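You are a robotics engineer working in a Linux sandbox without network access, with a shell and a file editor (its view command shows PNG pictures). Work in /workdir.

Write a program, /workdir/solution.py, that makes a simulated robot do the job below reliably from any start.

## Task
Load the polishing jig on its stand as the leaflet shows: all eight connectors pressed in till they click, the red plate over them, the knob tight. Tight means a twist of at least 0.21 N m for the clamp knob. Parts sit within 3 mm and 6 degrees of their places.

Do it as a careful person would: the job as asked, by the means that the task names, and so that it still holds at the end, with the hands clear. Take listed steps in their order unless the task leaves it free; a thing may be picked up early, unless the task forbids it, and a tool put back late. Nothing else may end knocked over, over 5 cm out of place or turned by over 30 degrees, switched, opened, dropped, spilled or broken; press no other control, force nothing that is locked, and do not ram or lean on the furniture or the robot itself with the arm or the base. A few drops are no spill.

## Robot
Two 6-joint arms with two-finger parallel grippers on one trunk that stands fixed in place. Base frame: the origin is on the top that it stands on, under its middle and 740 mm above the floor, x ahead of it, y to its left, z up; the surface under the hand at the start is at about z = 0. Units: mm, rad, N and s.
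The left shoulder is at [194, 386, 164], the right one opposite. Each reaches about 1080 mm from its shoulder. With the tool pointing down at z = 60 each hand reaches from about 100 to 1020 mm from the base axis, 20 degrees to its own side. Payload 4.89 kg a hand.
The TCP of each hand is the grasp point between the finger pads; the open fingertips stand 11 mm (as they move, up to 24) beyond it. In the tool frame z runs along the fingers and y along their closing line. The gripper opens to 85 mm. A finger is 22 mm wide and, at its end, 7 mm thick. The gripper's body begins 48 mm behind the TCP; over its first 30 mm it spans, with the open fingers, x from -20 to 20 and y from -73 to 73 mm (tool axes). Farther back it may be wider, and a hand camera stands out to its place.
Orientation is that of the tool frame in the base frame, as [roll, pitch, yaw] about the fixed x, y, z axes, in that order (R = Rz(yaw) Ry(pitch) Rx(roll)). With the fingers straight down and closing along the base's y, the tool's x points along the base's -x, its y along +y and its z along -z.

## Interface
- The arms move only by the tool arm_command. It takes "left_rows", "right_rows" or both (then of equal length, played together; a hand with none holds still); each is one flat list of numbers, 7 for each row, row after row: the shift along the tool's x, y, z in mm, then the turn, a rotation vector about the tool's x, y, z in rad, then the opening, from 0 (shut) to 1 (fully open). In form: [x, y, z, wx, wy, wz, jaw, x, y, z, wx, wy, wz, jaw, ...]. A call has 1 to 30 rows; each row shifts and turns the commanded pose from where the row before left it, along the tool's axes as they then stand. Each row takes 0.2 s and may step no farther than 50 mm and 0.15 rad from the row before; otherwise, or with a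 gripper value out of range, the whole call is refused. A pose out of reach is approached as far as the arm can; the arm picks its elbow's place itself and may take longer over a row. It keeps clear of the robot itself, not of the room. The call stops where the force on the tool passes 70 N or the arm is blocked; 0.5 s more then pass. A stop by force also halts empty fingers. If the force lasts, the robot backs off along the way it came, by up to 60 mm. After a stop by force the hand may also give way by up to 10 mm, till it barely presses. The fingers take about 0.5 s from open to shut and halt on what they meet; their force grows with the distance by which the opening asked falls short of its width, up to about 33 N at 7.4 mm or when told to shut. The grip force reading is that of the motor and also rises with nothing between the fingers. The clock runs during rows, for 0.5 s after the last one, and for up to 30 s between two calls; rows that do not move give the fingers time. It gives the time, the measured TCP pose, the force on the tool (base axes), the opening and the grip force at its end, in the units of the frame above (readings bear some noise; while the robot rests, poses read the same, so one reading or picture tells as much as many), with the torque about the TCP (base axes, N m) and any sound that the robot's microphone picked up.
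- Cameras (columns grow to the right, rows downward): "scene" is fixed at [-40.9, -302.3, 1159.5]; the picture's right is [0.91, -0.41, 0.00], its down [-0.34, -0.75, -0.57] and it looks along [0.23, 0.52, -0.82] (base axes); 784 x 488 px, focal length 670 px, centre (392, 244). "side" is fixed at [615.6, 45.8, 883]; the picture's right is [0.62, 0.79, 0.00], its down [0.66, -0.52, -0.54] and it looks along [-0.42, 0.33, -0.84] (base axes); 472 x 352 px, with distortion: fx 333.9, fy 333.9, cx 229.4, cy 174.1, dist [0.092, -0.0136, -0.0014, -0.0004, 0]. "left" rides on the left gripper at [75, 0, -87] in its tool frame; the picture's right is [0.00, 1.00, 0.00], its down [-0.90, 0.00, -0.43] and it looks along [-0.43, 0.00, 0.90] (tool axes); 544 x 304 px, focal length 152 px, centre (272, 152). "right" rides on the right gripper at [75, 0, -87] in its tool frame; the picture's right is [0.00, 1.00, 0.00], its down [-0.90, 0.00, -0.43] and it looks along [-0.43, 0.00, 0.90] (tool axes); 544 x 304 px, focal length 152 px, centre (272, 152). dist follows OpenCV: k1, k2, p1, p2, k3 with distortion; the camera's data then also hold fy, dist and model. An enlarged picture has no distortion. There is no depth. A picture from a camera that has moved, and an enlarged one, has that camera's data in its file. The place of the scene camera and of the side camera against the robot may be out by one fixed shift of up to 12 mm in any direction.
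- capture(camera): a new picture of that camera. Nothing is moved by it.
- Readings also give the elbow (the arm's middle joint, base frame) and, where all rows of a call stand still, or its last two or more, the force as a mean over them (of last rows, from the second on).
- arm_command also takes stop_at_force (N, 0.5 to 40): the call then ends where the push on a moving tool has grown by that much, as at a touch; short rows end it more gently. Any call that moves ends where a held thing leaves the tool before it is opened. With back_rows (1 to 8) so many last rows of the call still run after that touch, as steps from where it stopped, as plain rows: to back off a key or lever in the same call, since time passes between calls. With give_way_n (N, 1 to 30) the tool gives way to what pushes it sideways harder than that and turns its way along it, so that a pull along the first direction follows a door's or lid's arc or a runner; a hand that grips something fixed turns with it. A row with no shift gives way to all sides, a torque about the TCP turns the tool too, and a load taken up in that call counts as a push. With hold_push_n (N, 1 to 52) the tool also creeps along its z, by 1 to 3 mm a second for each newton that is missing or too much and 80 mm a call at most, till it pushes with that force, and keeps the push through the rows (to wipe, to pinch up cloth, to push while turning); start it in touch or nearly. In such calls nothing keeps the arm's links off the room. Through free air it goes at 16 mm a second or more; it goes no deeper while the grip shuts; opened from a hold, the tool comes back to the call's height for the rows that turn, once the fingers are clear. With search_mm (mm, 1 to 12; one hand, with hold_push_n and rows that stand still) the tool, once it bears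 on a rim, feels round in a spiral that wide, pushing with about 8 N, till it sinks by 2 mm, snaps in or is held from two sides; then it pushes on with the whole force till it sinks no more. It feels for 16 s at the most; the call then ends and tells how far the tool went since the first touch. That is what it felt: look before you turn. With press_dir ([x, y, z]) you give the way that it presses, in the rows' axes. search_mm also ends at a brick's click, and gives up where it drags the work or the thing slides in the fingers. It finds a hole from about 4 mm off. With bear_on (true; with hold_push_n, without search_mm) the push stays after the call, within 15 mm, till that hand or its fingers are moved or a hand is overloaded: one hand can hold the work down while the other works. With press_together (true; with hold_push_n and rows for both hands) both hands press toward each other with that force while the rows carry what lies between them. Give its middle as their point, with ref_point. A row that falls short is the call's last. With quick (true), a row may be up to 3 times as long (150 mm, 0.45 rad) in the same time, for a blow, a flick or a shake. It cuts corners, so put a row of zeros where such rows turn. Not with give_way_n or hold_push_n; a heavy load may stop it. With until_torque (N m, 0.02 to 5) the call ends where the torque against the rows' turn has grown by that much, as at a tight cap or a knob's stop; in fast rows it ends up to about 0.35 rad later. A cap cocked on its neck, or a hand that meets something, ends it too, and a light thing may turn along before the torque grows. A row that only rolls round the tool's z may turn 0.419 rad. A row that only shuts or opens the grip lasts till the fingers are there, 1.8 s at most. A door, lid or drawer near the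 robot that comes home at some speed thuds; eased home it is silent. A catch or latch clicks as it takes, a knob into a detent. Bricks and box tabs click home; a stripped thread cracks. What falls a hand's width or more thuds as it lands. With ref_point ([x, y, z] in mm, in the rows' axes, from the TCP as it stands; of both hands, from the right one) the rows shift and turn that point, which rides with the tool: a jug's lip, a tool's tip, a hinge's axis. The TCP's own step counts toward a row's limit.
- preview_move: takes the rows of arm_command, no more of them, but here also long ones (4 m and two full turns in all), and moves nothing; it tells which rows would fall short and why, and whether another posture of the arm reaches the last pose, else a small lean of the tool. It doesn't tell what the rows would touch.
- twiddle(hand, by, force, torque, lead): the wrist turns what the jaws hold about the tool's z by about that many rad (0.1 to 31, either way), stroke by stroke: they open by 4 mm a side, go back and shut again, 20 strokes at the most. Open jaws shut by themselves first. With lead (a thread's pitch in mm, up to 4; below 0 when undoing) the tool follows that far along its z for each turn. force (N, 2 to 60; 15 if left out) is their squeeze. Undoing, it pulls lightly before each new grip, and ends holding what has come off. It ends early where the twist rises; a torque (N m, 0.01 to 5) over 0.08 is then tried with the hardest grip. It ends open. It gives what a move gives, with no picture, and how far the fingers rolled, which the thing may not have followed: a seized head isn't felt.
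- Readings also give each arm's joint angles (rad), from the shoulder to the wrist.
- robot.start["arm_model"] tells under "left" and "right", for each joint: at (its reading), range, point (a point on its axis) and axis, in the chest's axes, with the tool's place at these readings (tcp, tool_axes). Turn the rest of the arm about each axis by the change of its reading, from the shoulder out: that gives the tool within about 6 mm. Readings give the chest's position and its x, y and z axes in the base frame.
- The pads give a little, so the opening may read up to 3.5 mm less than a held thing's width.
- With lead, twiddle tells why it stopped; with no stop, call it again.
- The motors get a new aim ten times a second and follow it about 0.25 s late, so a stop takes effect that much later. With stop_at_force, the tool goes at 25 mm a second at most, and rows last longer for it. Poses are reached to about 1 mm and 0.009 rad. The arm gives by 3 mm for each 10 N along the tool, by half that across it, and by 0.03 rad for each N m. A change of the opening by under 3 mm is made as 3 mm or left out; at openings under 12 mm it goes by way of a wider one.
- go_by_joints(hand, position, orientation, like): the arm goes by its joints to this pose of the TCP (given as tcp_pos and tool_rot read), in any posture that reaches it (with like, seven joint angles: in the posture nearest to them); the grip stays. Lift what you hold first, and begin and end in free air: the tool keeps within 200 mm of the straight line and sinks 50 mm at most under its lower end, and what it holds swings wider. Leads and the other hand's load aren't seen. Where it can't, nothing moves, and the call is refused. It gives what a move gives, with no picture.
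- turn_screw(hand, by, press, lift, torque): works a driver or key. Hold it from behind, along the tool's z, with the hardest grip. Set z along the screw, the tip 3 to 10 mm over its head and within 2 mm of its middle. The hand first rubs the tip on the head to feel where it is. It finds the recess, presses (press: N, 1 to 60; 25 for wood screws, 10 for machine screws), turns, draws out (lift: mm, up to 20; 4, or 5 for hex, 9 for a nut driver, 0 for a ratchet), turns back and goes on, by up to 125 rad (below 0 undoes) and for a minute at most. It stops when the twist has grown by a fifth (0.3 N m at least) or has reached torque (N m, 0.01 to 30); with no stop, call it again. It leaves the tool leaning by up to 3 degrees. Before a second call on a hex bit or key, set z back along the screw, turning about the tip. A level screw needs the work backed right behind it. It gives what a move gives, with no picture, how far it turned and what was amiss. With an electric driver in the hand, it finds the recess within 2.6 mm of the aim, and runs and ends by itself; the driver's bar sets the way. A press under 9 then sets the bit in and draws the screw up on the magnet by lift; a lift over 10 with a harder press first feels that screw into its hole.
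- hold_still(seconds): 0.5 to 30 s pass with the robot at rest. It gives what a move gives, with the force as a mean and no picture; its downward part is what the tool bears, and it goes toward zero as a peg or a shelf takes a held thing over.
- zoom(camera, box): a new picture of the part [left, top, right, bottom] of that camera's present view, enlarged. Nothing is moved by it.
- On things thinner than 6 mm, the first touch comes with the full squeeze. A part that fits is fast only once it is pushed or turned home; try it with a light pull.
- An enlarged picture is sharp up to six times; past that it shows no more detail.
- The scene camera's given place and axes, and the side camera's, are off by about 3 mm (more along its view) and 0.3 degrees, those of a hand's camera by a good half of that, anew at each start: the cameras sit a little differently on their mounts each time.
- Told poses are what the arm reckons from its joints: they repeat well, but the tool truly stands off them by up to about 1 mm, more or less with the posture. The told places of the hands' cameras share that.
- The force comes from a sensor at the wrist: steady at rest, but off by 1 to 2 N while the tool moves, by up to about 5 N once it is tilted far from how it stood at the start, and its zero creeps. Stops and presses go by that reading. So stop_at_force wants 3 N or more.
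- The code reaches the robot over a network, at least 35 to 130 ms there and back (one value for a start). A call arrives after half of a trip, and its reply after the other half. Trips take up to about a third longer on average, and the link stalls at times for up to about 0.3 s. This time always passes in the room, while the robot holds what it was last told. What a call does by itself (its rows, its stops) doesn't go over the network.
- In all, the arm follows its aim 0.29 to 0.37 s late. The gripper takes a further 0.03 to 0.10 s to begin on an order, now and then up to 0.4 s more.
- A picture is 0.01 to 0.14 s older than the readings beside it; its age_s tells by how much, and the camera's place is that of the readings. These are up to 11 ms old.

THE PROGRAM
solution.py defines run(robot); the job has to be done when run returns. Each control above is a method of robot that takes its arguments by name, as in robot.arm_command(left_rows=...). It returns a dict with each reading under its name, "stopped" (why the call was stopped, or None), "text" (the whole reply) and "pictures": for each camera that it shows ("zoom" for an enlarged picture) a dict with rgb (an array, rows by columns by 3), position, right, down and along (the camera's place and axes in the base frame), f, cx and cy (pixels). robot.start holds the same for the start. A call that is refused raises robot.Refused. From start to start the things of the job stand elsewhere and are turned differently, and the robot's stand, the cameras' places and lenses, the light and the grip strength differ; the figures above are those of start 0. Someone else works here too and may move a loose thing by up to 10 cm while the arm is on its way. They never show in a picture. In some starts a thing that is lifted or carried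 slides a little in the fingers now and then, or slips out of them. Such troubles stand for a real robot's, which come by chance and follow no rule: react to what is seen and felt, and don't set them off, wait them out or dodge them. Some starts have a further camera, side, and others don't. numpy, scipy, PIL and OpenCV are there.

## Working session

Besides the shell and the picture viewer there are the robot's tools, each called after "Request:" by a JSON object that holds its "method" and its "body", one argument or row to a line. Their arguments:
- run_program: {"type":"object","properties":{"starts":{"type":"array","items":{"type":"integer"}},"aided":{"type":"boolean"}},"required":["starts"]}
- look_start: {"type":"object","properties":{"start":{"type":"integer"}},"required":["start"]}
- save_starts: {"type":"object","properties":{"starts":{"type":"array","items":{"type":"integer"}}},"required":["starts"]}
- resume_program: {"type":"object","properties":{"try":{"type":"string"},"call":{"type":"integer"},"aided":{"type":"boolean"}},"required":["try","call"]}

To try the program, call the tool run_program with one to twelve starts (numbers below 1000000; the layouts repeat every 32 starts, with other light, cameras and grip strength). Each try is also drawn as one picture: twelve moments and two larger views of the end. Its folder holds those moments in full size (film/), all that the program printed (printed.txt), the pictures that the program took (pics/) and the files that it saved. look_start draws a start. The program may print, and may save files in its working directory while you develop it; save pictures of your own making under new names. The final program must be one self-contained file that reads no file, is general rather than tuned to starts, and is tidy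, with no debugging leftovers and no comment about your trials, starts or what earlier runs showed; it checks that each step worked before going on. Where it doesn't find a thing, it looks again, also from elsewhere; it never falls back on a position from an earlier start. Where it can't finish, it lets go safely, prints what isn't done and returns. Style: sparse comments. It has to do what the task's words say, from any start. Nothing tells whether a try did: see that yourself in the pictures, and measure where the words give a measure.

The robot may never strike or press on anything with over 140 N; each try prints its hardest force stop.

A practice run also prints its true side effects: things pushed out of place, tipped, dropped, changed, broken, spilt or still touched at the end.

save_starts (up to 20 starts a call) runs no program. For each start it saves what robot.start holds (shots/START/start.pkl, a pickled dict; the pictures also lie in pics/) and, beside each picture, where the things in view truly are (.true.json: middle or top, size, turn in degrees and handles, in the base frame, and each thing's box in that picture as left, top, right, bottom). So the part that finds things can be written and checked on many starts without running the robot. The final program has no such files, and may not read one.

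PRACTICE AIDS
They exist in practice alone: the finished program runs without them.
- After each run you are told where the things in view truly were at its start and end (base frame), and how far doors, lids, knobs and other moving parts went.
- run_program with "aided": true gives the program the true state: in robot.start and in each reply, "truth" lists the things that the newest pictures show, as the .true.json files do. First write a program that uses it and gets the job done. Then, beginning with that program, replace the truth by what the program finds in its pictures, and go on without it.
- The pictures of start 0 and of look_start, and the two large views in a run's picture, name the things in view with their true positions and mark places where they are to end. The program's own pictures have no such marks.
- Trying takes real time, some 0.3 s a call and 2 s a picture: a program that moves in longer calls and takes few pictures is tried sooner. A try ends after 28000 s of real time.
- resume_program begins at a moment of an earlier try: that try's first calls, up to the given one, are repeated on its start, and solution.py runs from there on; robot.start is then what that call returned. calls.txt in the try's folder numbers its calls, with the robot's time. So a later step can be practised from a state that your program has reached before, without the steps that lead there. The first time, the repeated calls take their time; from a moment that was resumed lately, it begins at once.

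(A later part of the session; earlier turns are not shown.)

```bash
cd /workdir && cat src/60_bench.py src/62_handling.py
```

```text
# ---------------------------------------------------------------- what is known of the bench

BENCH_LOW, BENCH_HIGH, BENCH_CELL = (-80, -640), (640, 960), 5
BENCH = plan_grid(BENCH_LOW, BENCH_HIGH, BENCH_CELL)
BULK = np.array([[75, 0, -100, 35], [0, 0, -70, 65], [0, 0, -160, 50], [0, 0, -242, 65]])
FLAT = (3, 3, 1, 0, 0, 0.3)


class Bench:
    def __init__(self, robot):
        self.robot = robot
        self.hands = [Hand(robot, "left"), Hand(robot, "right")]
        self.active = None
        self.where, self.handled = {}, set()
        self.sockets, self.ports, self.strays = EIGHT, (), []
        self.bare = np.zeros(BENCH.shape[:2], bool)
        self.room = np.zeros(BENCH.shape[:2])

    def shape(self, name):
        if name == "jig":
            return jig_with(self.ports)
        return holder_with(self.sockets) if name == "holder" else PARTS[name].shape

    def things(self, but=None, stray=None):
        parts = [(self.shape(name), T) for name, T in self.where.items() if name != but]
        return parts + [(CONNECTOR, T) for T in self.strays if T is not stray]

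    def use(self, hand, *places):
        """Makes room for a hand to work at the places."""
        for arm in self.hands:
            arm.mind(np.vstack([np.zeros(3), *(apply(T, shape.skeleton) for shape, T in self.things())]))
        track = np.vstack([np.linspace(hand.shoulder[:2], T[:2, 3], 12) for T in (hand.tcp, *places)])
        next(other for other in self.hands if other is not hand).keep_off(track)
        self.active = hand

    def note_bare(self, view):
        layer, covered = flatten(view, view.maps["mat"], BENCH, 0)
        self.bare |= covered & (layer > 0.6)
        self.map_room()
        return view

    def map_room(self):
        free = self.bare.copy()
        for name, T in self.where.items():
            free |= norm(BENCH - T[:2, 3], axis=2) < PARTS[name].radius + 10
        free = cv2.medianBlur(free.astype(np.uint8), 5)
        self.room = BENCH_CELL * (distance_transform_edt(free) - distance_transform_edt(1 - free))

    def room_at(self, points):
        """How far the points lie inside the ground on which nothing unknown stands."""
        i, j = np.rint((points[..., :2] - BENCH_LOW) / BENCH_CELL).astype(int).T
        return self.room[np.clip(j, 0, len(self.room) - 1), np.clip(i, 0, self.room.shape[1] - 1)]

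    def crowding(self, tool):
        """How deep the hand's bulk reaches in over unknown things, such as the leaflets."""
        points = apply(tool, BULK[:, :3])
        feared = np.minimum(300, 3 * (BULK[:, 3] - self.room_at(points)))
        return max(0, (feared - points[:, 2]).max()) / 800

    def room_to_lean(self, hand, tool):
        """Whether a far-leant hand has its wrist over open mat."""
        _, azimuth, _, _, height = hand.posture(tool)
        points = apply(tool, [[0, 0, -160], [0, 0, -TOOL_LENGTH], [0, 0, -TOOL_LENGTH]])[:, :2]
        points[2] -= WRIST_LINK * np.array([np.cos(azimuth), np.sin(azimuth)])
        parts = [norm(points - T[:2, 3], axis=1).min() - PARTS[name].radius for name, T in self.where.items()]
        return self.room_at(points).min() > 70 and (height > 170 or min(parts) > 60)

    def scene(self):
        return self.note_bare(View(self.robot.capture(camera="scene")["pictures"]["scene"]))

    def overlook(self, T, hands=None):
        """Brings a hand high over a place, its camera facing it; None if neither can."""
        options = []
        for hand, swing, beyond in product(hands or self.hands, (0, 1.2, -1.2), (40, -40, 120)):
            reach = gap(T, pose(hand.shoulder))
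            tool = hand.lookout(reach + beyond, hand.bearing(T[:3, 3]), swing)
            cost = gap(tool @ CAMERA_MOUNT, T) + reach / 5 + 100 * (hand is not self.active)
            options.append((cost, hand, tool))
        for _, hand, tool in sorted(options, key=lambda option: option[0])[:12]:
            self.use(hand, tool)
            if hand.way_to(tool):
                hand.go(tool)
                if hand.calibration < 0.9:
                    hand.calibrate()
                return hand
        return None

    def prepare(self, hand, near):
        if not hand.calibration:
            self.overlook(near, [hand])

    def views_round(self, place, radius):
        """Enlarged pictures of a place, each from as different a side as the hands can reach."""
        options, sides = [], []
        for hand, beyond, aside, yaw in product(self.hands, (150, 75, 0, -75), (0, 130, -130, 220, -220), (0, 1.2, -1.2)):
            reach = norm(place[:2] - hand.shoulder[:2])
            tool = hand.lookout(reach + beyond, hand.bearing(place) + aside / max(reach, 220), yaw)
            ray = (tool @ CAMERA_MOUNT)[:3, 3] - place
            across, down, along = apply(inv(tool @ CAMERA_MOUNT), place)
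            if hand.strain(tool) < 0.5 and ray[2] > 0.8 * norm(ray) and abs(across) < along and -0.8 < down / along < 0.05:
                options.append((hand, tool, ray / norm(ray), abs(yaw) / 30 + 0.2 * (hand is not self.active) - ray[2] / norm(ray) / 4))
        for _ in range(min(12, len(options))):
            merit = [min([0.55, *(norm(side - ray) for side in sides)]) - cost for _, _, ray, cost in options]
            hand, tool, ray, _ = options.pop(np.argmax(merit))
            self.use(hand, tool)
            if hand.way_to(tool):
                hand.go(tool)
                sides.append(ray)
                if not hand.calibration:
                    hand.calibrate()
                yield hand.look(place + list(product((-radius, radius), (-radius, radius), (-20, 30))))

    def outlooks(self):
        """Ever more wide pictures: from the fixed camera, then from the hands."""
        yield self.scene()
        for y in (400, 0, -300, 750):
            if hand := self.overlook(upright(280, y, 0)):
                hand.grip(FULL_OPENING)
                yield self.note_bare(hand.look())
                yield self.scene()

    def match(self, view, name, T, reach=5.0, swing=0.1):
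        loose = FLAT if name != "knob" else (3, 3, 0, 0, 0, 0)
        found = fit([view], self.shape(name), T, self.things(name), reach, swing * (name != "knob"), loose)
        found.score *= min(1, found.count / 40)
        note('  match', name, getattr(view, 'n', ''), found)  # dbg
        return found

    def close_look(self, hand, name, T):
        corners = apply(T, self.shape(name).corners)
        return hand.look(np.vstack([corners + [6, 6, 0], corners - [6, 6, 0]]))

    def inspect(self, name, guess):
        """Looks for a part from above a guess at its place."""
        part, hand = PARTS[name], self.overlook(guess)
        if hand is None:
            return None
        wide = self.note_bare(hand.look())
        for _, T in spot(wide, part, guess[:2, 3] - 70, guess[:2, 3] + 70, 2):
            if self.taken(name, T):
                continue
            view = self.close_look(hand, name, T)
            T = next((T for _, T in spot(view, part, T[:2, 3] - 15, T[:2, 3] + 15, 1)), T)
            yaws = (0, -PI / 12, PI / 12) if name == "plate" else (0,)
            found = max((self.match(view, name, T @ upright(0, 0, 0, yaw), 6, 0.14) for yaw in yaws),
                        key=lambda f: f.score)
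            if found.score > 0.55:
                return found.T
        return None

    def inspect_all_round(self, name, guess):
        """Looks for a part that may have fallen, and so may lie any way up or on other things."""
        part, near = PARTS[name], np.r_[guess[:2, 3], 20]
        views = list(islice(self.views_round(near, part.radius + 50), 3))
        if len(views) < 2:
            return None
        found = fit_tumbled(views, part, self.shape(name), near, self.things())
        note('TUMBLED', name, [v.n for v in views], near, found, 'true', true_held(np.eye(4), name, found.T))  # dbg
        if found.score < 0.6 or found.count < 60:
            return None
        level = found.T[2, 2] > np.cos(2 / part.radius)
        return upright(*found.T[:3, 3], yaw_of(found.T)) if level else found.T

    def taken(self, name, T):
        return any(gap(T, other) < min(PARTS[key].radius, 55) for key, other in self.where.items() if key != name)

    def guesses(self, name, known):
        """Where a part may be, the likeliest places first."""
        if known is not None:
            yield known
        elif name in self.handled:
            yield self.active.tcp
        for view in self.outlooks():
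            yield from [T for score, T in spot(view, PARTS[name], (-20, -520), (560, 900), 6)
                        if score > 0.15 and not self.taken(name, T) and self.room_at(T[:2, 3]) > -PARTS[name].radius - 20][:3]

    def find(self, name):
        known = self.where.pop(name, None)
        inspect = self.inspect_all_round if name in self.handled else self.inspect
        T = next((T for guess in self.guesses(name, known) if (T := inspect(name, guess)) is not None), None)
        if T is None:
            raise Failed(f"the {name} can't be found")
        if known is not None and abs(wrap(yaw_of(T) - yaw_of(known))) > PI / 2:
            T = T @ upright(0, 0, 0, PI)
        self.where[name] = T
        self.map_room()
        note('FOUND', name, T)  # dbg

    def confirm(self, hand, name):
        """Measures a part anew from where the hand is; False if it isn't where it was."""
        found = self.match(self.close_look(hand, name, self.where[name]), name, self.where[name], 4, 0.05)
        there = found.score > (0.45 if name in ("holder", "knob") else 0.62)
        if there:
            self.where[name] = found.T
        return there

    def plan(self, sources, targets, dearest=12.0):
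        """The cheapest way from a source to a target that the arm confirms it can go, or None."""
        confirmed = set()
        for _ in range(200):
            ways = [(cheapest(hand, sources, targets), hand) for hand in self.hands]
            way, hand = min(ways, key=lambda w: w[0][0] + 0.25 * (w[1] is not self.active))
            if way[0] > dearest:
                return None
            _, a, i, b, j, n = way
            self.use(hand, a.T, b.T)
            for site, k in ((b, j), (a, i)):
                if (hand, site, k, n) not in confirmed and not hand.can_work(site.tool(k, n), site.T, site.grip.opening):
                    site.cost[hand][k, n] = np.inf
                    site.cost[hand][:, n] += 0.03
                    site.cost[hand] += 0.02
                    note('  out of reach', hand.name, site.key, k, n, np.array(hand.posture(site.tool(k, n))))  # dbg
                    break
                confirmed.add((hand, site, k, n))
            else:
                note('PLAN', hand.name, a.key, i, '->', b.key, j, 'hold', n, 'lean', angles_of(b.tool(j, n))[1], 'cost', a.cost[hand][i, n], b.cost[hand][j, n])  # dbg
                spin = upright(0, 0, 0, (j - i) * 2 * PI / a.grip.turns)
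                return Plan(hand, a, b, a.grip.tool(i, n), spin)
        return None


# ---------------------------------------------------------------- taking and placing

FEELERS = np.vstack([[0, 0], [0, 0], circle(0.9, 6), circle(1.8, 10, 0.3)])
# How freely each part may sit in the fingers, and the score from which a fit is sure.
IN_HAND = dict(jig=((2, 2, 1, 0.05, 0.05, 0.1), 0.8), plate=((2, 2, 1, 0.05, 0.05, 0.1), 0.85),
               knob=((2, 2, 1, 0.03, 0.03, 0), 0.7), connector=((2, 2, 0.5, 0.02, 0.02, 0), 0.55))


@dataclass
class Seat:
    """A part's pose on a base; it meets the rim that much higher, and counts as in from within."""
    base: str
    T: np.ndarray
    rim: float
    within: float
    force: float
    firm: float = 0.0


KNOB_ENTRY, THREAD = 7.0, 7.2
SEATS = dict(jig=Seat("stand", pose([0, 0, STAND_FLOOR]), STAND_TOP - STAND_FLOOR, 4, 9),
             plate=Seat("jig", pose([0, 0, POST_TOP]), STUD_TOP - POST_TOP, 2.5, 9),
             knob=Seat("jig", pose([0, 0, STUD_TOP - KNOB_ENTRY]), KNOB_ENTRY, 4, 5))
PORT_SEATS = [Seat("jig", pose([*p, PORT_FLOOR]), PORT_TOP - PORT_FLOOR, 5, 14, 30) for p in PORTS]


def measure_load(view, tool, load, things):
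    """The load's pose in the tool's frame; where it isn't seen as it was, other ways to sit are tried."""
    loose, sure = IN_HAND[load.name]
    pads = tool @ pose([0, 0, fingertips(load.grip.width) - 6])

    def trial(T):
        found = fit([view], load.grip.shape, T, things, 3, 0.07 * bool(loose[5]), loose)
        found.score *= found.count > 30
        return found

    def turned(T):
        return [T @ upright(0, 0, 0, angle) for angle in (0.13, -0.13, 0.26, -0.26, 0.39) if loose[5]]

    def sunk(T):
        return [shifted(T, z=-depth) for depth in (4, 8, 12, 16, 20)]

    def tipped(T):
        return [pads @ pose([0, 0, 0], turn([0, angle, 0])) @ inv(pads) @ T
                for angle in (0.12, -0.12, 0.24, -0.24, 0.36, -0.36)]

    def as_taken(T):
        return [tool @ inv(load.home) @ load.origin]

    start = tool @ load.held
    best = trial(start)
    for others in (as_taken, turned, sunk, tipped, turned):
        if best.score < sure:
            found = max(map(trial, others(start)), key=lambda f: f.score, default=best)
            if found.score > best.score + 0.15 and found.score * found.count > 1.3 * best.score * best.count:
                best, start = found, found.T
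    note('  in hand', load.name, getattr(view, 'n', ''), step_between(load.held, inv(tool) @ best.T) * [1, 1, 1, 57.3, 57.3, 57.3], best.score, best.count, 'true', true_held(tool, load.name, load.held))  # dbg
    if best.score < 0.55:
        return load.held
    seen = inv(tool) @ best.T
    if load.name == "connector":
        tip = step_between(load.held, seen)[4]
        return pose(seen[:3, 3] * [1, 0, 1], turn([0, tip * (abs(tip) > 0.05), 0]) @ load.held[:3, :3])
    return seen


class Handling(Bench):
    def pick(self, plan, name, T):
        """Grips the part at T."""
        hand, grip = plan.hand, plan.source.grip
        tool = T @ plan.grasp
        hand.grip(grip.opening)
        hand.move(hover(tool, T))
        if not (hand.move(backed(tool, 4), step=5, stop_at_force=8) and hand.move(tool)):
            raise Setback(f"the fingers met something on the way to the {name}")
        hand.grip(0)
        hand.rest()
        held = inv(hand.tcp) @ T
        held[1, 3] = 0
        note('  gripped', hand.opening, held)  # dbg
        if abs(hand.opening - grip.width + 0.5) > 2:
            self.let_go(hand, grip)
            raise Setback(f"the fingers missed the {name}")
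        hand.aim, hand.load, hand.sounds = hand.tcp, Load(name, grip, held, hand.tcp, T), []

    def carry(self, hand, place):
        """Lifts the load and brings it over a place."""
        hand.move(shifted(hand.aim, z=12), step=4)
        hand.move(hover(hand.aim, hand.aim @ hand.load.held), step=20)
        sabotage(self, hand, place)  # dbg
        hand.go(hover(place @ inv(hand.load.held), place))

    def see_load(self, hand):
        corners = apply(hand.aim @ hand.load.held, hand.load.grip.shape.corners)
        view = hand.look(np.vstack([corners + 6, corners - [6, 6, 14]]))
        hand.check_hold()
        hand.load.held = measure_load(view, hand.tcp, hand.load, self.things())

    def feel_in(self, hand, seat, spin):
        """Lowers the load into its seat, trying round about while it stands on the rim or jams."""
        load, place = hand.load, self.where[seat.base] @ seat.T @ spin
        must_click = bool(seat.firm)
        for x, y in FEELERS:
            self.see_load(hand)
            zero, goal = hand.force, shifted(place, x, y) @ inv(load.held)
            goal = wedge_test(goal, load)  # dbg
            above = shifted(goal, z=hand.aim[2, 3] - goal[2, 3])
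            if not (clearance(goal, load.grip.width, self.things()) > -2.5
                    and hand.can_follow([above, shifted(goal, z=-2)]) and hand.move(above, step=5)):
                raise Setback(f"the {load.name} has shifted too far in the fingers")
            hand.move(shifted(goal, z=min(seat.rim + 2.5, hand.aim[2, 3] - goal[2, 3])), step=5, stop_at_force=6)
            reached = hand.press(goal, seat.force, zero)
            left = reached[2, 3] - goal[2, 3]
            note('  pressed', x, y, 'left', step_between(goal, reached)[:3], hand.sounds)  # dbg
            if seat.firm and not hand.clicked() and abs(left - seat.rim) > 2:
                reached = hand.press(shifted(reached, z=-left), seat.firm, zero)
                left = reached[2, 3] - goal[2, 3]
                note('  pressed on', step_between(goal, reached)[:3], hand.sounds)  # dbg
            if hand.clicked() or (left < seat.within and not must_click):
                return reached
            must_click &= left >= seat.within
            height = np.clip(left, FERRULE, seat.rim) if abs(left - seat.rim) > 1.5 else left
            load.held = inv(reached) @ shifted(reached @ load.held, z=height - left)
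            hand.move(shifted(reached, z=seat.rim - height + 5), step=3)
        raise Setback(f"the {load.name} doesn't go into its place")

    def let_go(self, hand, grip):
        hand.grip(grip.width + grip.slack)
        hand.move(shifted(hand.aim, z=25), step=8)
        hand.rise(150)

    def put_back(self, hand):
        """Sets the load down where it was taken, and lets go once it stands."""
        load = hand.load
        hand.move(hover(hand.aim, hand.aim @ load.held), step=10)
        hand.go(hover(load.home, load.origin))
        hand.rest()
        zero = hand.force
        hand.move(shifted(load.home, z=12), step=5, stop_at_force=6)
        hand.press(load.home, 9, zero)
        self.let_go(hand, load.grip)

    def free_hand(self):
        """Leaves the working hand empty and clear of the parts."""
        hand = self.active
        if hand is None:
            return
        with suppress(Setback):
            if hand.load:
                self.put_back(hand)
        with suppress(Setback):
            if hand.load:
                hand.move(shifted(hand.aim, z=-hand.aim[2, 3]), step=5, stop_at_force=5)
                self.let_go(hand, hand.load.grip)
        hand.rise(200)
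```

```bash
cd /workdir && cat src/65_stray.py src/70_job.py
```

```text
# ---------------------------------------------------------------- recovering a dropped connector

SPARE = 2.5


def standing(T):
    return T[2, 2] > np.cos(STANDING)


class Recovery(Handling):
    def socket(self, k):
        return self.where["holder"] @ pose([*SOCKETS[k], SOCKET_FLOOR])

    def port(self, k):
        return self.where["jig"] @ PORT_SEATS[k].T

    def missing(self):
        return 8 - len(self.sockets) - len(self.ports) - len(self.strays)

    def odd_blue(self, view):
        return OddBlue(view, [*map(self.socket, self.sockets), *map(self.port, self.ports), *self.strays], self.things())

    def searching_looks(self):
        for name in ("jig", "holder"):
            if hand := self.overlook(self.where[name]):
                yield hand.look(self.where[name][:3, 3] + list(product((-150, 150), (-150, 150), (0,))))
        yield from self.outlooks()

    def find_strays(self):
        for name in ("holder", "plate", "knob"):
            self.find(name)
        middle = (self.where["jig"][:3, 3] + self.where["holder"][:3, 3]) / 2
        for view in self.searching_looks():
            blobs = self.odd_blue(view).blobs()
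            blobs = blobs[self.room_at(blobs) > -15]
            note('  blobs', getattr(view, 'n', ''), *blobs)  # dbg
            for near in sorted(blobs, key=lambda point: norm(point - middle))[:3]:
                self.locate_stray(near)
                if not self.missing():
                    return

    def locate_stray(self, near):
        sights = []
        for view in islice(self.views_round(near, 50), 5):
            sight = self.odd_blue(view)
            sights += [sight] * any(norm(sight.blobs() - near, axis=1) < 60)
            if len(sights) == 3:
                break
        if len(sights) < 2:
            return
        found = fit_stray(sights, near)
        T = settled(found.T, self.things())
        note('STRAY', len(sights), found, 'settled', T, 'true', true_held(np.eye(4), 'connector', T))  # dbg
        if found.score < 0.6:
            return
        for k in EIGHT if tilt_of(found.T) < 0.25 else ():
            if k not in self.sockets and gap(T, self.socket(k)) < 3.5 and T[2, 3] < SOCKET_FLOOR + 5:
                self.sockets = tuple(sorted({*self.sockets, k}))
                return
        self.strays.append(T)

    def free_spots(self):
        """Places on the open mat near the jig, as it looks now."""
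        jig = self.where["jig"]
        hand = self.overlook(jig)
        mat = np.zeros_like(self.bare)
        for view in [self.scene(), *([self.note_bare(hand.look())] if hand else [])]:
            layer, covered = flatten(view, view.maps["mat"], BENCH, 0)
            mat |= covered & (layer > 0.6)
        room = BENCH_CELL * distance_transform_edt(mat)
        merit = np.minimum(room, 100) - norm(BENCH - jig[:2, 3], axis=2) / 12
        for hand in self.hands:
            room[norm(BENCH - hand.shoulder[:2], axis=2) < 240] = 0
        spots = []
        while len(spots) < 8 and (room > 40).any():
            spots.append(BENCH[room > 40][merit[room > 40].argmax()])
            room[norm(BENCH - spots[-1], axis=2) < 70] = 0
        return spots

    def plan_righting(self, T):
        """A way to stand a fallen connector up on the open mat, or else to lay it where that can be done."""
        others, lifted = self.things(stray=T), shifted(T, z=SPARE)
        spots = [upright(*spot, SPARE, k * PI / 4) for k, spot in product(range(8), self.free_spots())]
        uprights = [Site(self, RAISING, P, others) for P in spots[:len(spots) // 2]]
        if plan := self.plan([Site(self, RAISING, lifted, others)], uprights, 2.2):
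            return plan
        beds = [Site(self, RAISING, P @ shifted(LYING, z=4.2), others) for P in spots]
        beds.sort(key=lambda bed: min(cheapest(hand, [bed], uprights)[0] for hand in self.hands))
        for grip, dearest in ((MOVING, 1.5), (ENDWISE, 1.5), (ASKEW, 6), (ENDWISE, 6)):
            source = Site(self, grip, lifted, others)
            if plan := self.plan([source], [Site(self, grip, bed.T, others, like=source) for bed in beds[:20]], dearest):
                return plan
        return None

    def right_stray(self, T):
        plan = self.plan_righting(T)
        if plan is None:
            return False
        hand, grip, place = plan.hand, plan.source.grip, plan.target.T @ plan.spin
        self.prepare(hand, T)
        hand.grip(grip.opening)
        hand.go(hover(T @ plan.grasp, T))
        T = self.confirm_stray(hand, T)
        hand.move(hover(T @ plan.grasp, T))
        hand.lower(shifted(T @ plan.grasp, z=-3))
        hand.play([shifted(hand.aim, z=fingertips(grip.width) - fingertips(hand.jaw))])
        hand.grip(0)
        hand.rest()
        note('  gripped stray', hand.opening, step_between(T @ plan.grasp, hand.tcp))  # dbg
        if not -6.5 < hand.opening - grip.width < 3.5:
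            self.let_go(hand, grip)
            raise Setback("the fingers missed the dropped connector")
        hand.aim, hand.load = hand.tcp, Load("connector", grip, inv(plan.grasp), hand.tcp, T)
        self.carry(hand, place)
        hand.lower(shifted(place @ plan.grasp, z=-SPARE - 4))
        note('  set down', step_between(place @ plan.grasp, hand.tcp))  # dbg
        self.let_go(hand, grip)
        self.locate_stray(place[:3, 3])
        return True

    def confirm_stray(self, hand, T):
        """Measures a stray anew from where the hand is, and counts it as taken."""
        self.strays = [P for P in self.strays if P is not T]
        corners = apply(T, CONNECTOR.corners)
        view = hand.look(np.vstack([corners + 12, corners - 12]))
        found = fit([view], CONNECTOR, T, self.things(), 4, 0.05, (3, 3, 0, 0, 0, 0.05))
        note('  stray again', view.n, found, 'true', true_held(np.eye(4), 'connector', found.T))  # dbg
        return found.T if found.score > 0.5 and found.count > 30 else T

    def push_home(self, port):
        """Presses on a connector's boot with the shut fingers."""
        site = Site(self, ON_BOOT, self.port(port), self.things())
        plan = self.plan([site], [site])
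        if plan is None:
            raise Setback("a connector hasn't clicked, and neither arm can press it")
        hand, tool = plan.hand, site.T @ plan.grasp
        hand.go(hover(tool, site.T))
        hand.grip(0)
        hand.rest()
        zero, hand.sounds = hand.force, []
        hand.move(shifted(tool, z=6), step=5, stop_at_force=6)
        reached = hand.press(shifted(tool, z=-3), 50, zero)
        note('  pushed', step_between(tool, reached)[:3], hand.sounds)  # dbg
        hand.rise(150)
        if not hand.clicked():
            raise Setback("a connector doesn't click")
        self.ports = tuple(sorted({*self.ports, port}))


# ---------------------------------------------------------------- the job

# The knob is tight after that many readings over that twist; a weak grip slips before the higher ones.
TIGHT = {0.35: 1, 0.26: 6, 0.225: 24}


class Job(Recovery):
    def seat_pose(self, name):
        return self.where[SEATS[name].base] @ SEATS[name].T

    def in_place(self, name):
        offset = inv(self.seat_pose(name)) @ self.where[name]
        askew = abs(wrap(yaw_of(offset), 2 * PI / GRIPS[name].symmetry))
        return (norm(offset[:2, 3]) < 3 and -THREAD - 3 < offset[2, 3] < SEATS[name].within
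                and offset[2, 2] > np.cos(0.07) and askew < 0.1)

    def bring(self, name):
        """Puts a part into its seat and keeps hold of it; gives the hand."""
        grip, seat, others = GRIPS[name], SEATS[name], self.things(name)
        source, target = (Site(self, grip, T, others) for T in (self.where[name], self.seat_pose(name)))
        plan = self.plan([source], [target])
        if plan is None:
            raise Setback(f"neither arm can bring the {name} to its place")
        hand = plan.hand
        self.prepare(hand, target.T)
        hand.go(hover(target.T @ plan.spin @ plan.grasp, target.T))
        self.confirm(hand, seat.base)
        hand.go(hover(source.T @ plan.grasp, source.T))
        if not self.confirm(hand, name):
            raise Setback(f"the {name} has moved")
        self.pick(plan, name, self.where[name])
        self.handled.add(name)
        del self.where[name]
        self.carry(hand, self.seat_pose(name) @ plan.spin)
        self.feel_in(hand, seat, plan.spin)
        self.where[name] = self.seat_pose(name) @ plan.spin
        return hand

    def set_down(self, name):
        self.find(name)
        if not self.in_place(name):
            hand = self.bring(name)
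            self.let_go(hand, GRIPS[name])
            if not (self.confirm(hand, name) and self.in_place(name)):
                raise Setback(f"the {name} isn't in its place")

    def load_jig(self):
        if "stand" not in self.where:
            self.find("stand")
        self.set_down("jig")

    def load_plate(self):
        self.set_down("plate")

    def load_connector(self):
        if "holder" not in self.where:
            self.find("holder")
        if self.missing():
            self.find_strays()
        if len(self.ports) == 8 or any(self.right_stray(T) for T in self.strays if not standing(T)):
            return
        plan = self.plan_connector()
        hand, port, grip = plan.hand, plan.target.key, GRIPS["connector"]
        self.prepare(hand, plan.source.T)
        hand.go(hover(plan.source.T @ plan.grasp, plan.source.T))
        if plan.source.key is None:
            T = self.confirm_stray(hand, plan.source.T)
            self.pick(plan, "connector", T)
            if (hand.opening > 8.45) != (abs(plan.grasp[0, 1]) > 0.7):
                self.let_go(hand, grip)
                self.strays.append(T @ upright(0, 0, 0, PI / 2))
                return
        elif self.confirm(hand, "holder"):
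            self.sockets = without(self.sockets, plan.source.key)
            self.pick(plan, "connector", self.socket(plan.source.key))
        else:
            self.find("holder")
            raise Setback("the holder has moved")
        self.carry(hand, plan.target.T @ plan.spin)
        if not self.confirm(hand, "jig"):
            self.free_hand()
            self.load_jig()
            raise Setback("the jig has moved")
        self.feel_in(hand, PORT_SEATS[port], plan.spin)
        self.let_go(hand, grip)
        if hand.clicked():
            self.ports = tuple(sorted({*self.ports, port}))
        else:
            self.push_home(port)

    def plan_connector(self):
        """The most awkward free port comes first, and so does a connector that stands astray."""
        grip, holder = GRIPS["connector"], self.where["holder"]
        in_holder = [Site(self, grip, self.socket(k),
                          [*self.things("holder"), (holder_with(without(self.sockets, k)), holder)], k)
                     for k in self.sockets]
        for T in [*filter(standing, self.strays), None]:
            others = self.things(stray=T)
            sources = in_holder if T is None else [Site(self, grip, T, others)]
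            targets = [Site(self, grip, self.port(k), others, k) for k in EIGHT
                       if k not in self.ports and all(P is T or gap(P, self.port(k)) > 12 for P in self.strays)]
            for target in sorted(targets, key=lambda site: -site.least()):
                if plan := self.plan(sources, [target]):
                    return plan
        raise Setback("no connector can be brought to a free port")

    def load_knob(self):
        grip = GRIPS["knob"]
        self.find("knob")
        hand = None if self.in_place("knob") else self.bring("knob")
        if hand is None or tilt_of(hand.aim) > 0.25:
            hand = self.take_knob_upright(hand)
        self.tighten(hand, hand.aim, pose((hand.aim @ hand.load.held)[:3, 3]))
        self.let_go(hand, grip)
        self.where["knob"] = self.where["jig"] @ pose([0, 0, POST_TOP + HUB_TOP])
        if not self.confirm(hand, "knob"):
            raise Setback("the knob isn't in its place")

    def take_knob_upright(self, hand):
        """Grips the knob on its stud anew, with the hand as straight as it can be."""
        grip, knob = GRIPS["knob"], self.where["knob"]
        if hand:
            self.let_go(hand, grip)
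        site = Site(self, grip, knob, self.things("knob"))
        plan = self.plan([site], [site])
        if plan is None:
            raise Setback("neither arm can turn the knob")
        self.prepare(plan.hand, knob)
        plan.hand.go(hover(knob @ plan.grasp, knob))
        self.confirm(plan.hand, "jig")
        self.pick(plan, "knob", pose([*self.where["jig"][:2, 3], knob[2, 3]], knob[:3, :3]))
        return plan.hand

    def stroke_range(self, hand, at):
        """The widest span of turns about the stud, from and to, that the arm can make."""
        def free(angle):
            tool = at(angle, -THREAD)
            return hand.strain(tool) < hand.strain(at(0)) + 0.6 and clearance(tool, 39, self.things("knob")) > 0.5

        steps = 0.15 * np.arange(1, 20)
        back, on = (np.cumprod([free(side * a) for a in steps]).sum() for side in (-1, 1))
        while back + on >= 2:
            if back + on <= 20:
                path = [at(a, -THREAD) for a in 0.15 * np.r_[np.linspace(0, on, 9), np.linspace(on, -back, 15)]]
                if hand.can_follow(path):
                    return -0.15 * back, 0.15 * on
            back, on = (back - 1, on) if back > on else (back, on - 1)
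        raise Failed("the arm has no room to turn the knob")

    def tighten(self, hand, start, axis):
        def at(angle, z=0.0):
            return axis @ upright(0, 0, z, -angle) @ inv(axis) @ start

        def arc(a, b):
            return [at(angle, sunk) for angle in np.linspace(a, b, int(abs(b - a) / 0.14) + 2)[1:]]

        def angle_now():
            return middle + wrap(angles_of(start)[0] - angles_of(hand.tcp)[0] - middle)

        def reading():
            hand.rest()
            return hand.torque[2] + np.cross(hand.tcp[:3, 3] - axis[:3, 3], hand.force)[2] / 1000

        def twist():
            return np.mean([reading() for _ in range(3)])

        hand.load = None
        first, last = self.stroke_range(hand, at)
        note('  strokes', first, last)  # dbg
        middle, turned, sunk, angle, felt = (first + last) / 2, 0.0, 0.0, 0.0, []
        for _ in range(150):
            free = max(felt, default=0) < min(TIGHT) and (last - angle < 0.1 or hand.play(arc(angle, last), until_torque=0.12))
            turned += angle_now() - angle
            sunk = -min(THREAD, PITCH * turned / (2 * PI))
            hand.grip(39)
            hand.move(*arc(angle_now(), first))
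            angle = first
            if free:
                if turned > 2 * PI * (THREAD / PITCH + 4):
                    raise Failed("the knob doesn't get tight")
                hand.grip(0)
                continue
            zero = twist()
            hand.grip(0)
            twists = [0.0]
            while max(twists) < max(TIGHT) and angle < last and (max(twists) > 0.1 or angle < first + 1.2):
                angle += 0.08
                hand.play([at(angle, sunk)])
                twists.append(twist() - zero)
                note('  twist', turned, angle - first, twists[-1], hand.force)  # dbg
            turned += angle - first
            felt += twists
            if any(sum(t >= level for t in felt) >= count for level, count in TIGHT.items()):
                undo_test(hand, at, angle, sunk, twist, zero)  # dbg
                return
        raise Failed("the knob doesn't get tight")

    def attempt(self, step):
        for _ in range(8):
            try:
                checkpoint(self, step.__name__)  # dbg
                return step()
            except Setback as setback:
                reason = setback
                note('SETBACK', step.__name__, str(reason))  # dbg
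                self.free_hand()
                self.strays = []
        raise reason

    def load_connectors(self):
        for _ in range(30):
            self.attempt(self.load_connector)
            if len(self.ports) == 8:
                return
        raise Failed("a dropped connector can't be stood up")


def without(keys, key):
    return tuple(k for k in keys if k != key)


def run(robot):
    job = Job(robot)
    steps = [("the jig on its stand", lambda: job.attempt(job.load_jig)),
             ("all eight connectors pressed in", job.load_connectors),
             ("the red plate over them", lambda: job.attempt(job.load_plate)),
             ("the knob tight", lambda: job.attempt(job.load_knob))]
    try:
        for hand in job.hands:
            hand.rise(HIGH)
        while steps:
            steps[0][1]()
            del steps[0]
        print("The jig is loaded and its knob is tight.")
    except (Failed, robot.Refused) as reason:
        print(f"Stopped, as {reason}. Not done: {', '.join(name for name, _ in steps)}.")
    job.free_hand()
```

```bash
cd /workdir && cat tools/ev; for s in 8 18 0; do echo "=== $s"; grep -E "STEP|SETBACK|TUMBLED|FOUND|PLAN" runs/020_start$s/log.txt | tail -14 | cut -c1-200; done
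```

```text
#!/bin/bash
# ev RUN [from to]: the events of a run
grep -n -E '^(STEP|SETBACK|STRAY|PLAN|KNOB|  (gripped|set down|stray again|pushed|pressed|in hand))' /workdir/runs/$1/log.txt | cut -c1-190 | sed -n "${2:-1},${3:-9999}p"
=== 8
STEP load_jig 2.1
FOUND stand [300.0 419.2 0.4 y90.1 t0.0]
FOUND jig [242.6 695.1 0.1 y101.5 t0.0]
PLAN left None 13 -> None 13 hold 0 lean 0.0 cost 0.01 0.02
SETBACK load_jig let go on purpose
STEP load_jig 52.0
TUMBLED jig [8, 9, 10] [277.5 530.6 20.0] [307.1 570.4 14.5 y136.8 t14.4] sc 0.99 n 543 true [0.06 0.61 0.09] yaw 0 tilt 14
FOUND jig [307.1 570.4 14.5 y136.8 t14.4]
PLAN left None 12 -> None 12 hold 4 lean -0.2 cost 0.05 0.12
SETBACK load_jig let go on purpose
STEP load_jig 102.6
TUMBLED jig [13, 14, 15] [300.4 417.0 20.0] [299.9 420.1 22.5 y0.3 t0.3] sc 0.49 n 702 true [-0.01 -0.28 -1.05] yaw 90 tilt 0
TUMBLED jig [21, 22, 23] [555.0 537.5 20.0] [561.1 456.2 95.2 y88.3 t20.3] sc 0.15 n 702 true [-272.7 -38.9 -71.6] yaw 2 tilt 0
=== 18
PLAN right 1 2 -> 0 2 hold 0 lean 0.0 cost 0.02 0.12
STEP load_connector 400.7
PLAN right 0 0 -> 1 2 hold 2 lean -0.1 cost 0.08 0.07
STEP load_plate 451.4
FOUND plate [420.0 -112.1 0.2 y-19.4 t0.0]
PLAN left None 11 -> None 2 hold 0 lean 0.0 cost 0.0 0.0
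SETBACK load_plate let go on purpose
STEP load_plate 503.8
TUMBLED plate [42, 43, 44] [301.0 -79.3 20.0] [363.4 -86.7 46.3 y19.5 t37.2] sc 0.30 n 274 true [-0.99 -1.94 -4.05] yaw 37 tilt 64
TUMBLED plate [45, 46, 47] [340.5 -144.5 20.0] [354.8 -86.8 45.7 y-3.6 t2.0] sc 0.30 n 366 true [14.0 -0.82 -5.68] yaw 61 tilt 64
TUMBLED plate [49, 50, 51] [340.5 -144.5 20.0] [355.2 -86.6 46.6 y-3.9 t2.2] sc 0.30 n 364 true [13.7 -1.01 -6.60] yaw 61 tilt 64
TUMBLED plate [53, 54, 55] [360.5 -109.5 20.0] [358.4 -86.4 53.0 y-13.1 t9.3] sc 0.23 n 328 true [11.7 -0.24 8.83] yaw 70 tilt 64
TUMBLED plate [57, 58, 59] [340.5 -144.5 20.0] [356.6 -88.2 50.0 y8.4 t43.9] sc 0.34 n 210 true [4.93 1.57 -6.88] yaw 49 tilt 64
TUMBLED plate [61, 62, 63] [360.5 -109.5 20.0] [359.0 -87.3 46.7 y-6.3 t11.6] sc 0.25 n 341 true [7.78 -0.81 -6.53] yaw 63 tilt 64
=== 0
TUMBLED knob [109, 110, 111] [54.0 -491.0 20.0] [124.0 -480.8 106.9 y21.2 t88.7] sc 0.18 n 114 true [206.5 780.4 -32.7] yaw -79 tilt 40
TUMBLED knob [112, 113, 114] [396.5 601.5 20.0] [320.5 525.5 0.0 y0.0 t0.0] sc 0.00 n 64 true [6.50 -216.5 64.0] yaw -58 tilt 40
TUMBLED knob [115, 116, 117] [459.0 446.5 20.0] [532.2 433.5 98.6 y-49.3 t41.9] sc 0.25 n 75 true [-199.7 -128.4 -32.0] yaw -9 tilt 40
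TUMBLED knob [118, 119, 120] [456.5 571.5 20.0] [380.5 495.5 0.0 y0.0 t0.0] sc 0.00 n 76 true [-53.5 -186.5 64.0] yaw -58 tilt 40
TUMBLED knob [123, 124, 125] [411.5 -33.5 20.0] [356.7 -100.8 10.6 y-12.7 t89.3] sc 0.15 n 93 true [-27.5 419.5 63.5] yaw -45 tilt 40
TUMBLED knob [126, 127, 128] [344.0 456.5 20.0] [291.8 408.1 11.6 y28.7 t74.1] sc 0.34 n 41 true [29.9 -91.1 59.6] yaw -87 tilt 40
TUMBLED knob [129, 130, 131] [429.0 316.5 20.0] [487.6 291.9 120.5 y-11.6 t53.5] sc 0.25 n 89 true [-155.1 23.0 -40.5] yaw -46 tilt 40
TUMBLED knob [132, 133, 134] [436.5 379.0 20.0] [508.3 325.1 62.7 y-7.4 t61.0] sc 0.28 n 76 true [-188.2 -21.5 6.47] yaw -51 tilt 40
TUMBLED knob [135, 136, 137] [324.0 524.0 20.0] [248.0 448.0 0.0 y0.0 t0.0] sc 0.00 n 62 true [79.0 -139.0 64.0] yaw -58 tilt 40
TUMBLED knob [138, 139, 140] [366.5 524.0 20.0] [290.5 448.0 0.0 y0.0 t0.0] sc 0.00 n 64 true [36.5 -139.0 64.0] yaw -58 tilt 40
TUMBLED knob [142, 143, 144] [559.0 856.5 20.0] [483.0 780.5 0.0 y0.0 t0.0] sc 0.00 n 44 true [-156.0 -471.5 64.0] yaw -58 tilt 40
TUMBLED knob [145, 146, 147] [484.0 -168.5 20.0] [530.5 -107.0 63.0 y0.0 t0.0] sc 0.00 n 90 true [-203.5 416.0 1.00] yaw -58 tilt 40
TUMBLED knob [148, 149, 150] [341.5 259.0 20.0] [331.9 314.9 64.6 y10.5 t37.4] sc 0.57 n 98 true [-0.47 -1.69 1.50] yaw -68 tilt 40
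TUMBLED knob [151, 152, 153] [406.5 774.0 20.0] [330.5 698.0 0.0 y0.0 t0.0] sc 0.00 n 43 true [-3.50 -389.0 64.0] yaw -58 tilt 40
```

```bash
cd /workdir && for s in 1 13 15 5; do echo "=== $s"; grep -E "STEP|SETBACK|TUMBLED|FOUND|PLAN|STRAY|gripped" runs/020_start$s/log.txt | tail -13 | cut -c1-170; done; echo; echo == 25; grep -E "STEP|SETBACK|WEDGE|STRAY|pressed|in hand|gripped" runs/020_start25/log.txt | head -60 | cut -c1-170
```

```text
=== 1
SETBACK load_knob neither arm can bring the knob to its place
STEP load_knob 858.8
TUMBLED knob [92, 93, 94] [299.4 -79.4 20.0] [299.5 -79.4 111.0 y-5.4 t1.3] sc 0.98 n 111 true [0.41 -0.86 -5.99] yaw 24 tilt 0
FOUND knob [299.5 -79.4 111.0 y-5.4 t1.3]
SETBACK load_knob neither arm can bring the knob to its place
STEP load_knob 875.9
TUMBLED knob [95, 96, 97] [299.5 -79.4 20.0] [299.3 -79.1 111.4 y8.5 t1.6] sc 0.93 n 109 true [0.45 -1.03 -6.40] yaw 10 tilt 0
FOUND knob [299.3 -79.1 111.4 y8.5 t1.6]
SETBACK load_knob neither arm can bring the knob to its place
STEP load_knob 893.2
TUMBLED knob [98, 99, 100] [299.3 -79.1 20.0] [299.7 -79.2 110.9 y-3.7 t0.8] sc 0.94 n 107 true [0.41 -0.89 -5.94] yaw 23 tilt 0
FOUND knob [299.7 -79.2 110.9 y-3.7 t0.8]
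SETBACK load_knob neither arm can bring the knob to its place
=== 13
FOUND knob [505.2 447.8 27.7 y-19.6 t1.9]
SETBACK load_knob neither arm can bring the knob to its place
STEP load_knob 1493.3
TUMBLED knob [169, 170, 171] [505.2 447.8 20.0] [504.7 448.3 -0.2 y-28.7 t0.9] sc 0.83 n 128 true [1.11 0.69 0.23] yaw -10 tilt 0
FOUND knob [504.7 448.3 -0.2 y-28.7 t0.0]
PLAN left None 31 -> None 16 hold 0 lean 0.0 cost 0.01 0.01
  gripped 30.0 [0.1 0.0 28.7 y-127.4 t0.1]
SETBACK load_knob let go on purpose
STEP load_knob 1542.2
TUMBLED knob [174, 175, 176] [300.1 421.0 20.0] [319.2 495.7 54.5 y-0.8 t82.1] sc 0.49 n 51 true [73.8 -53.8 -38.1] yaw 79 tilt 90
TUMBLED knob [177, 178, 179] [379.0 429.0 20.0] [402.8 429.2 17.1 y-107.3 t88.1] sc 0.70 n 122 true [0.01 0.81 -1.82] yaw 5 tilt 90
FOUND knob [402.8 429.2 17.1 y-107.3 t88.1]
SETBACK load_knob neither arm can bring the knob to its place
=== 15
SETBACK load_plate the fingers missed the plate
STEP load_plate 819.5
TUMBLED plate [74, 75, 76] [404.0 492.9 20.0] [403.7 492.7 19.5 y-19.5 t1.0] sc 1.00 n 389 true [-0.87 0.19 -19.5] yaw -89 tilt 180
FOUND plate [403.7 492.7 19.5 y-19.5 t0.0]
PLAN left None 16 -> None 19 hold 2 lean -0.1 cost 0.05 0.09
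  gripped 0.0 [1.9 0.0 32.5 y-119.5 t5.9]
SETBACK load_plate the fingers missed the plate
STEP load_plate 870.3
TUMBLED plate [79, 80, 81] [403.9 493.1 20.0] [403.8 492.8 19.5 y-19.3 t1.1] sc 1.00 n 384 true [-0.98 0.18 -19.5] yaw -90 tilt 180
FOUND plate [403.8 492.8 19.5 y-19.3 t0.0]
PLAN left None 16 -> None 19 hold 2 lean -0.1 cost 0.05 0.1
  gripped 0.0 [1.5 0.0 32.5 y-119.8 t5.5]
SETBACK load_plate the fingers missed the plate
=== 5
SETBACK load_connector no connector can be brought to a free port
STEP load_connector 714.6
FOUND holder [307.1 271.6 0.3 y96.6 t0.0]
FOUND plate [377.5 643.5 0.3 y14.4 t0.0]
FOUND knob [406.8 264.1 0.0 y0.0 t0.0]
STRAY 3 [267.4 392.8 7.2 y15.5 t0.4] sc 0.90 n 1167 settled [267.3 392.9 5.9 y15.5 t0.0] true [-0.34 -0.86 0.62] yaw 2 tilt 0
SETBACK load_connector no connector can be brought to a free port
STEP load_connector 753.8
FOUND holder [307.2 271.6 0.3 y96.5 t0.0]
FOUND plate [377.5 643.6 0.0 y14.4 t0.0]
FOUND knob [407.0 264.2 0.0 y0.0 t0.0]
STRAY 3 [267.4 392.9 6.9 y14.3 t0.2] sc 0.90 n 1163 settled [267.4 392.9 5.9 y14.3 t0.0] true [-0.35 -0.87 0.62] yaw 4 tilt 0
SETBACK load_connector no connector can be brought to a free port

== 25
STEP load_jig 2.2
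  gripped 18.0 [-0.6 0.0 44.4 y-164.9 t0.2]
  in hand jig 8 [0.23 0.20 0.13 -0.08 0.14 -0.02] 0.78 302 true [0.45 0.73 0.76] yaw -0 tilt 1
  pressed 0.0 0.0 left [-0.31 0.13 0.73] []
STEP load_connector 69.7
  gripped 8.8 [2.1 0.0 41.7 y90.2 t5.7]
  in hand connector 14 [0.23 0.20 -0.10 -0.13 0.98 0.01] 0.72 83 true [-0.22 -0.26 0.30] yaw 0 tilt 0
WEDGE -0.1
  pressed 0.0 0.0 left [0.31 0.32 4.82] []
  pressed on [0.01 -0.08 -0.58] ['snap']
STEP load_connector 136.6
  gripped 8.8 [-1.4 0.0 41.6 y90.0 t5.5]
  in hand connector 17 [0.22 0.13 0.04 -0.11 0.51 -0.01] 0.78 60 true [0.18 0.32 0.21] yaw 0 tilt 0
WEDGE 0.05
  pressed 0.0 0.0 left [-0.16 0.49 4.88] []
  pressed on [0.04 0.49 0.08] ['snap']
STEP load_connector 186.3
  gripped 8.8 [-2.3 0.0 41.3 y90.3 t5.6]
  in hand connector 20 [-0.19 0.22 0.00 -0.20 0.44 -0.02] 0.82 60 true [0.12 -0.06 0.85] yaw 0 tilt 0
  pressed 0.0 0.0 left [0.34 0.45 0.51] ['snap']
STEP load_connector 226.9
  gripped 8.0 [0.0 0.0 42.1 y-0.1 t0.1]
  in hand connector 23 [0.05 -0.07 -0.00 0.11 0.56 0.00] 0.61 51 true [-0.60 -0.38 -0.05] yaw 0 tilt 0
WEDGE 0.12
  pressed 0.0 0.0 left [0.25 -0.34 5.46] []
SETBACK load_connector the left arm can't reach down far enough
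STEP load_connector 297.7
STRAY 3 [325.7 153.0 61.9 y82.8 t30.7] sc 0.74 n 2692 settled [325.7 153.0 61.9 y-147.2 t30.7] true [2.13 0.61 -4.52] yaw 48 tilt 32
  gripped stray 12.0 [-0.13 0.79 -0.00 0.01 0.00 -0.00]
STRAY 3 [152.0 194.5 10.8 y-2.4 t2.8] sc 0.70 n 1602 settled [151.6 195.0 10.8 y-2.4 t0.0] true [-1.59 -0.01 -2.32] yaw -3 tilt 3
STEP load_connector 566.0
  gripped 8.0 [0.4 0.0 41.6 y-0.2 t0.1]
  gripped 18.0 [-4.2 0.0 46.1 y-60.4 t11.1]
  in hand jig 104 [0.80 0.08 0.15 0.01 -0.01 -0.04] 0.92 304 true [0.81 0.72 1.04] yaw 0 tilt 0
  pressed 0.0 0.0 left [1.03 0.18 0.54] []
SETBACK load_connector the jig has moved
STEP load_connector 727.4
STRAY 3 [299.3 460.7 33.9 y89.6 t4.4] sc 0.80 n 1265 settled [300.1 460.1 33.9 y89.6 t0.0] true [0.89 -1.06 -2.38] yaw 0 tilt 4
  gripped 8.8 [2.9 0.0 40.6 y-89.7 t5.8]
SETBACK load_connector the jig has moved
STEP load_connector 834.3
STRAY 3 [299.5 461.1 34.4 y88.7 t3.6] sc 0.81 n 1283 settled [300.0 460.4 34.4 y88.7 t0.0] true [0.96 -1.40 -2.85] yaw 1 tilt 3
  gripped 8.8 [1.8 0.0 41.9 y-89.8 t5.7]
SETBACK load_connector the jig has moved
STEP load_connector 940.9
STRAY 3 [300.3 460.5 34.9 y95.6 t2.1] sc 0.78 n 1277 settled [300.5 460.1 34.9 y95.6 t0.0] true [0.46 -1.07 -2.37] yaw -7 tilt 3
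  gripped 9.2 [1.9 0.0 41.2 y-90.1 t5.4]
  gripped 18.0 [-3.2 0.0 44.8 y-60.1 t5.6]
  in hand jig 159 [-0.02 0.16 -0.02 -0.03 0.05 0.04] 0.92 292 true [0.30 -0.25 1.35] yaw 1 tilt 0
  pressed 0.0 0.0 left [-0.04 0.11 6.86] []
  in hand jig 160 [-0.00 0.07 0.29 0.15 0.09 -3.37] 0.91 300 true [-0.41 -0.09 1.51] yaw 4 tilt 0
  pressed 0.0 0.0 left [0.71 0.22 0.47] []
SETBACK load_connector the jig has moved
STEP load_connector 1161.3
STRAY 3 [299.9 461.1 35.5 y96.0 t2.2] sc 0.78 n 1293 settled [300.4 460.8 35.4 y96.0 t0.0] true [0.63 -1.79 -2.95] yaw -5 tilt 2
  gripped 9.2 [2.2 0.0 41.8 y-90.4 t5.8]
  gripped 18.0 [-2.2 0.0 45.1 y-60.2 t5.6]
  in hand jig 185 [-0.18 0.06 -0.02 0.06 0.09 0.37] 0.92 297 true [-0.34 0.28 1.68] yaw -0 tilt 0
  pressed 0.0 0.0 left [0.33 0.65 0.88] []
SETBACK load_connector the jig has moved
```

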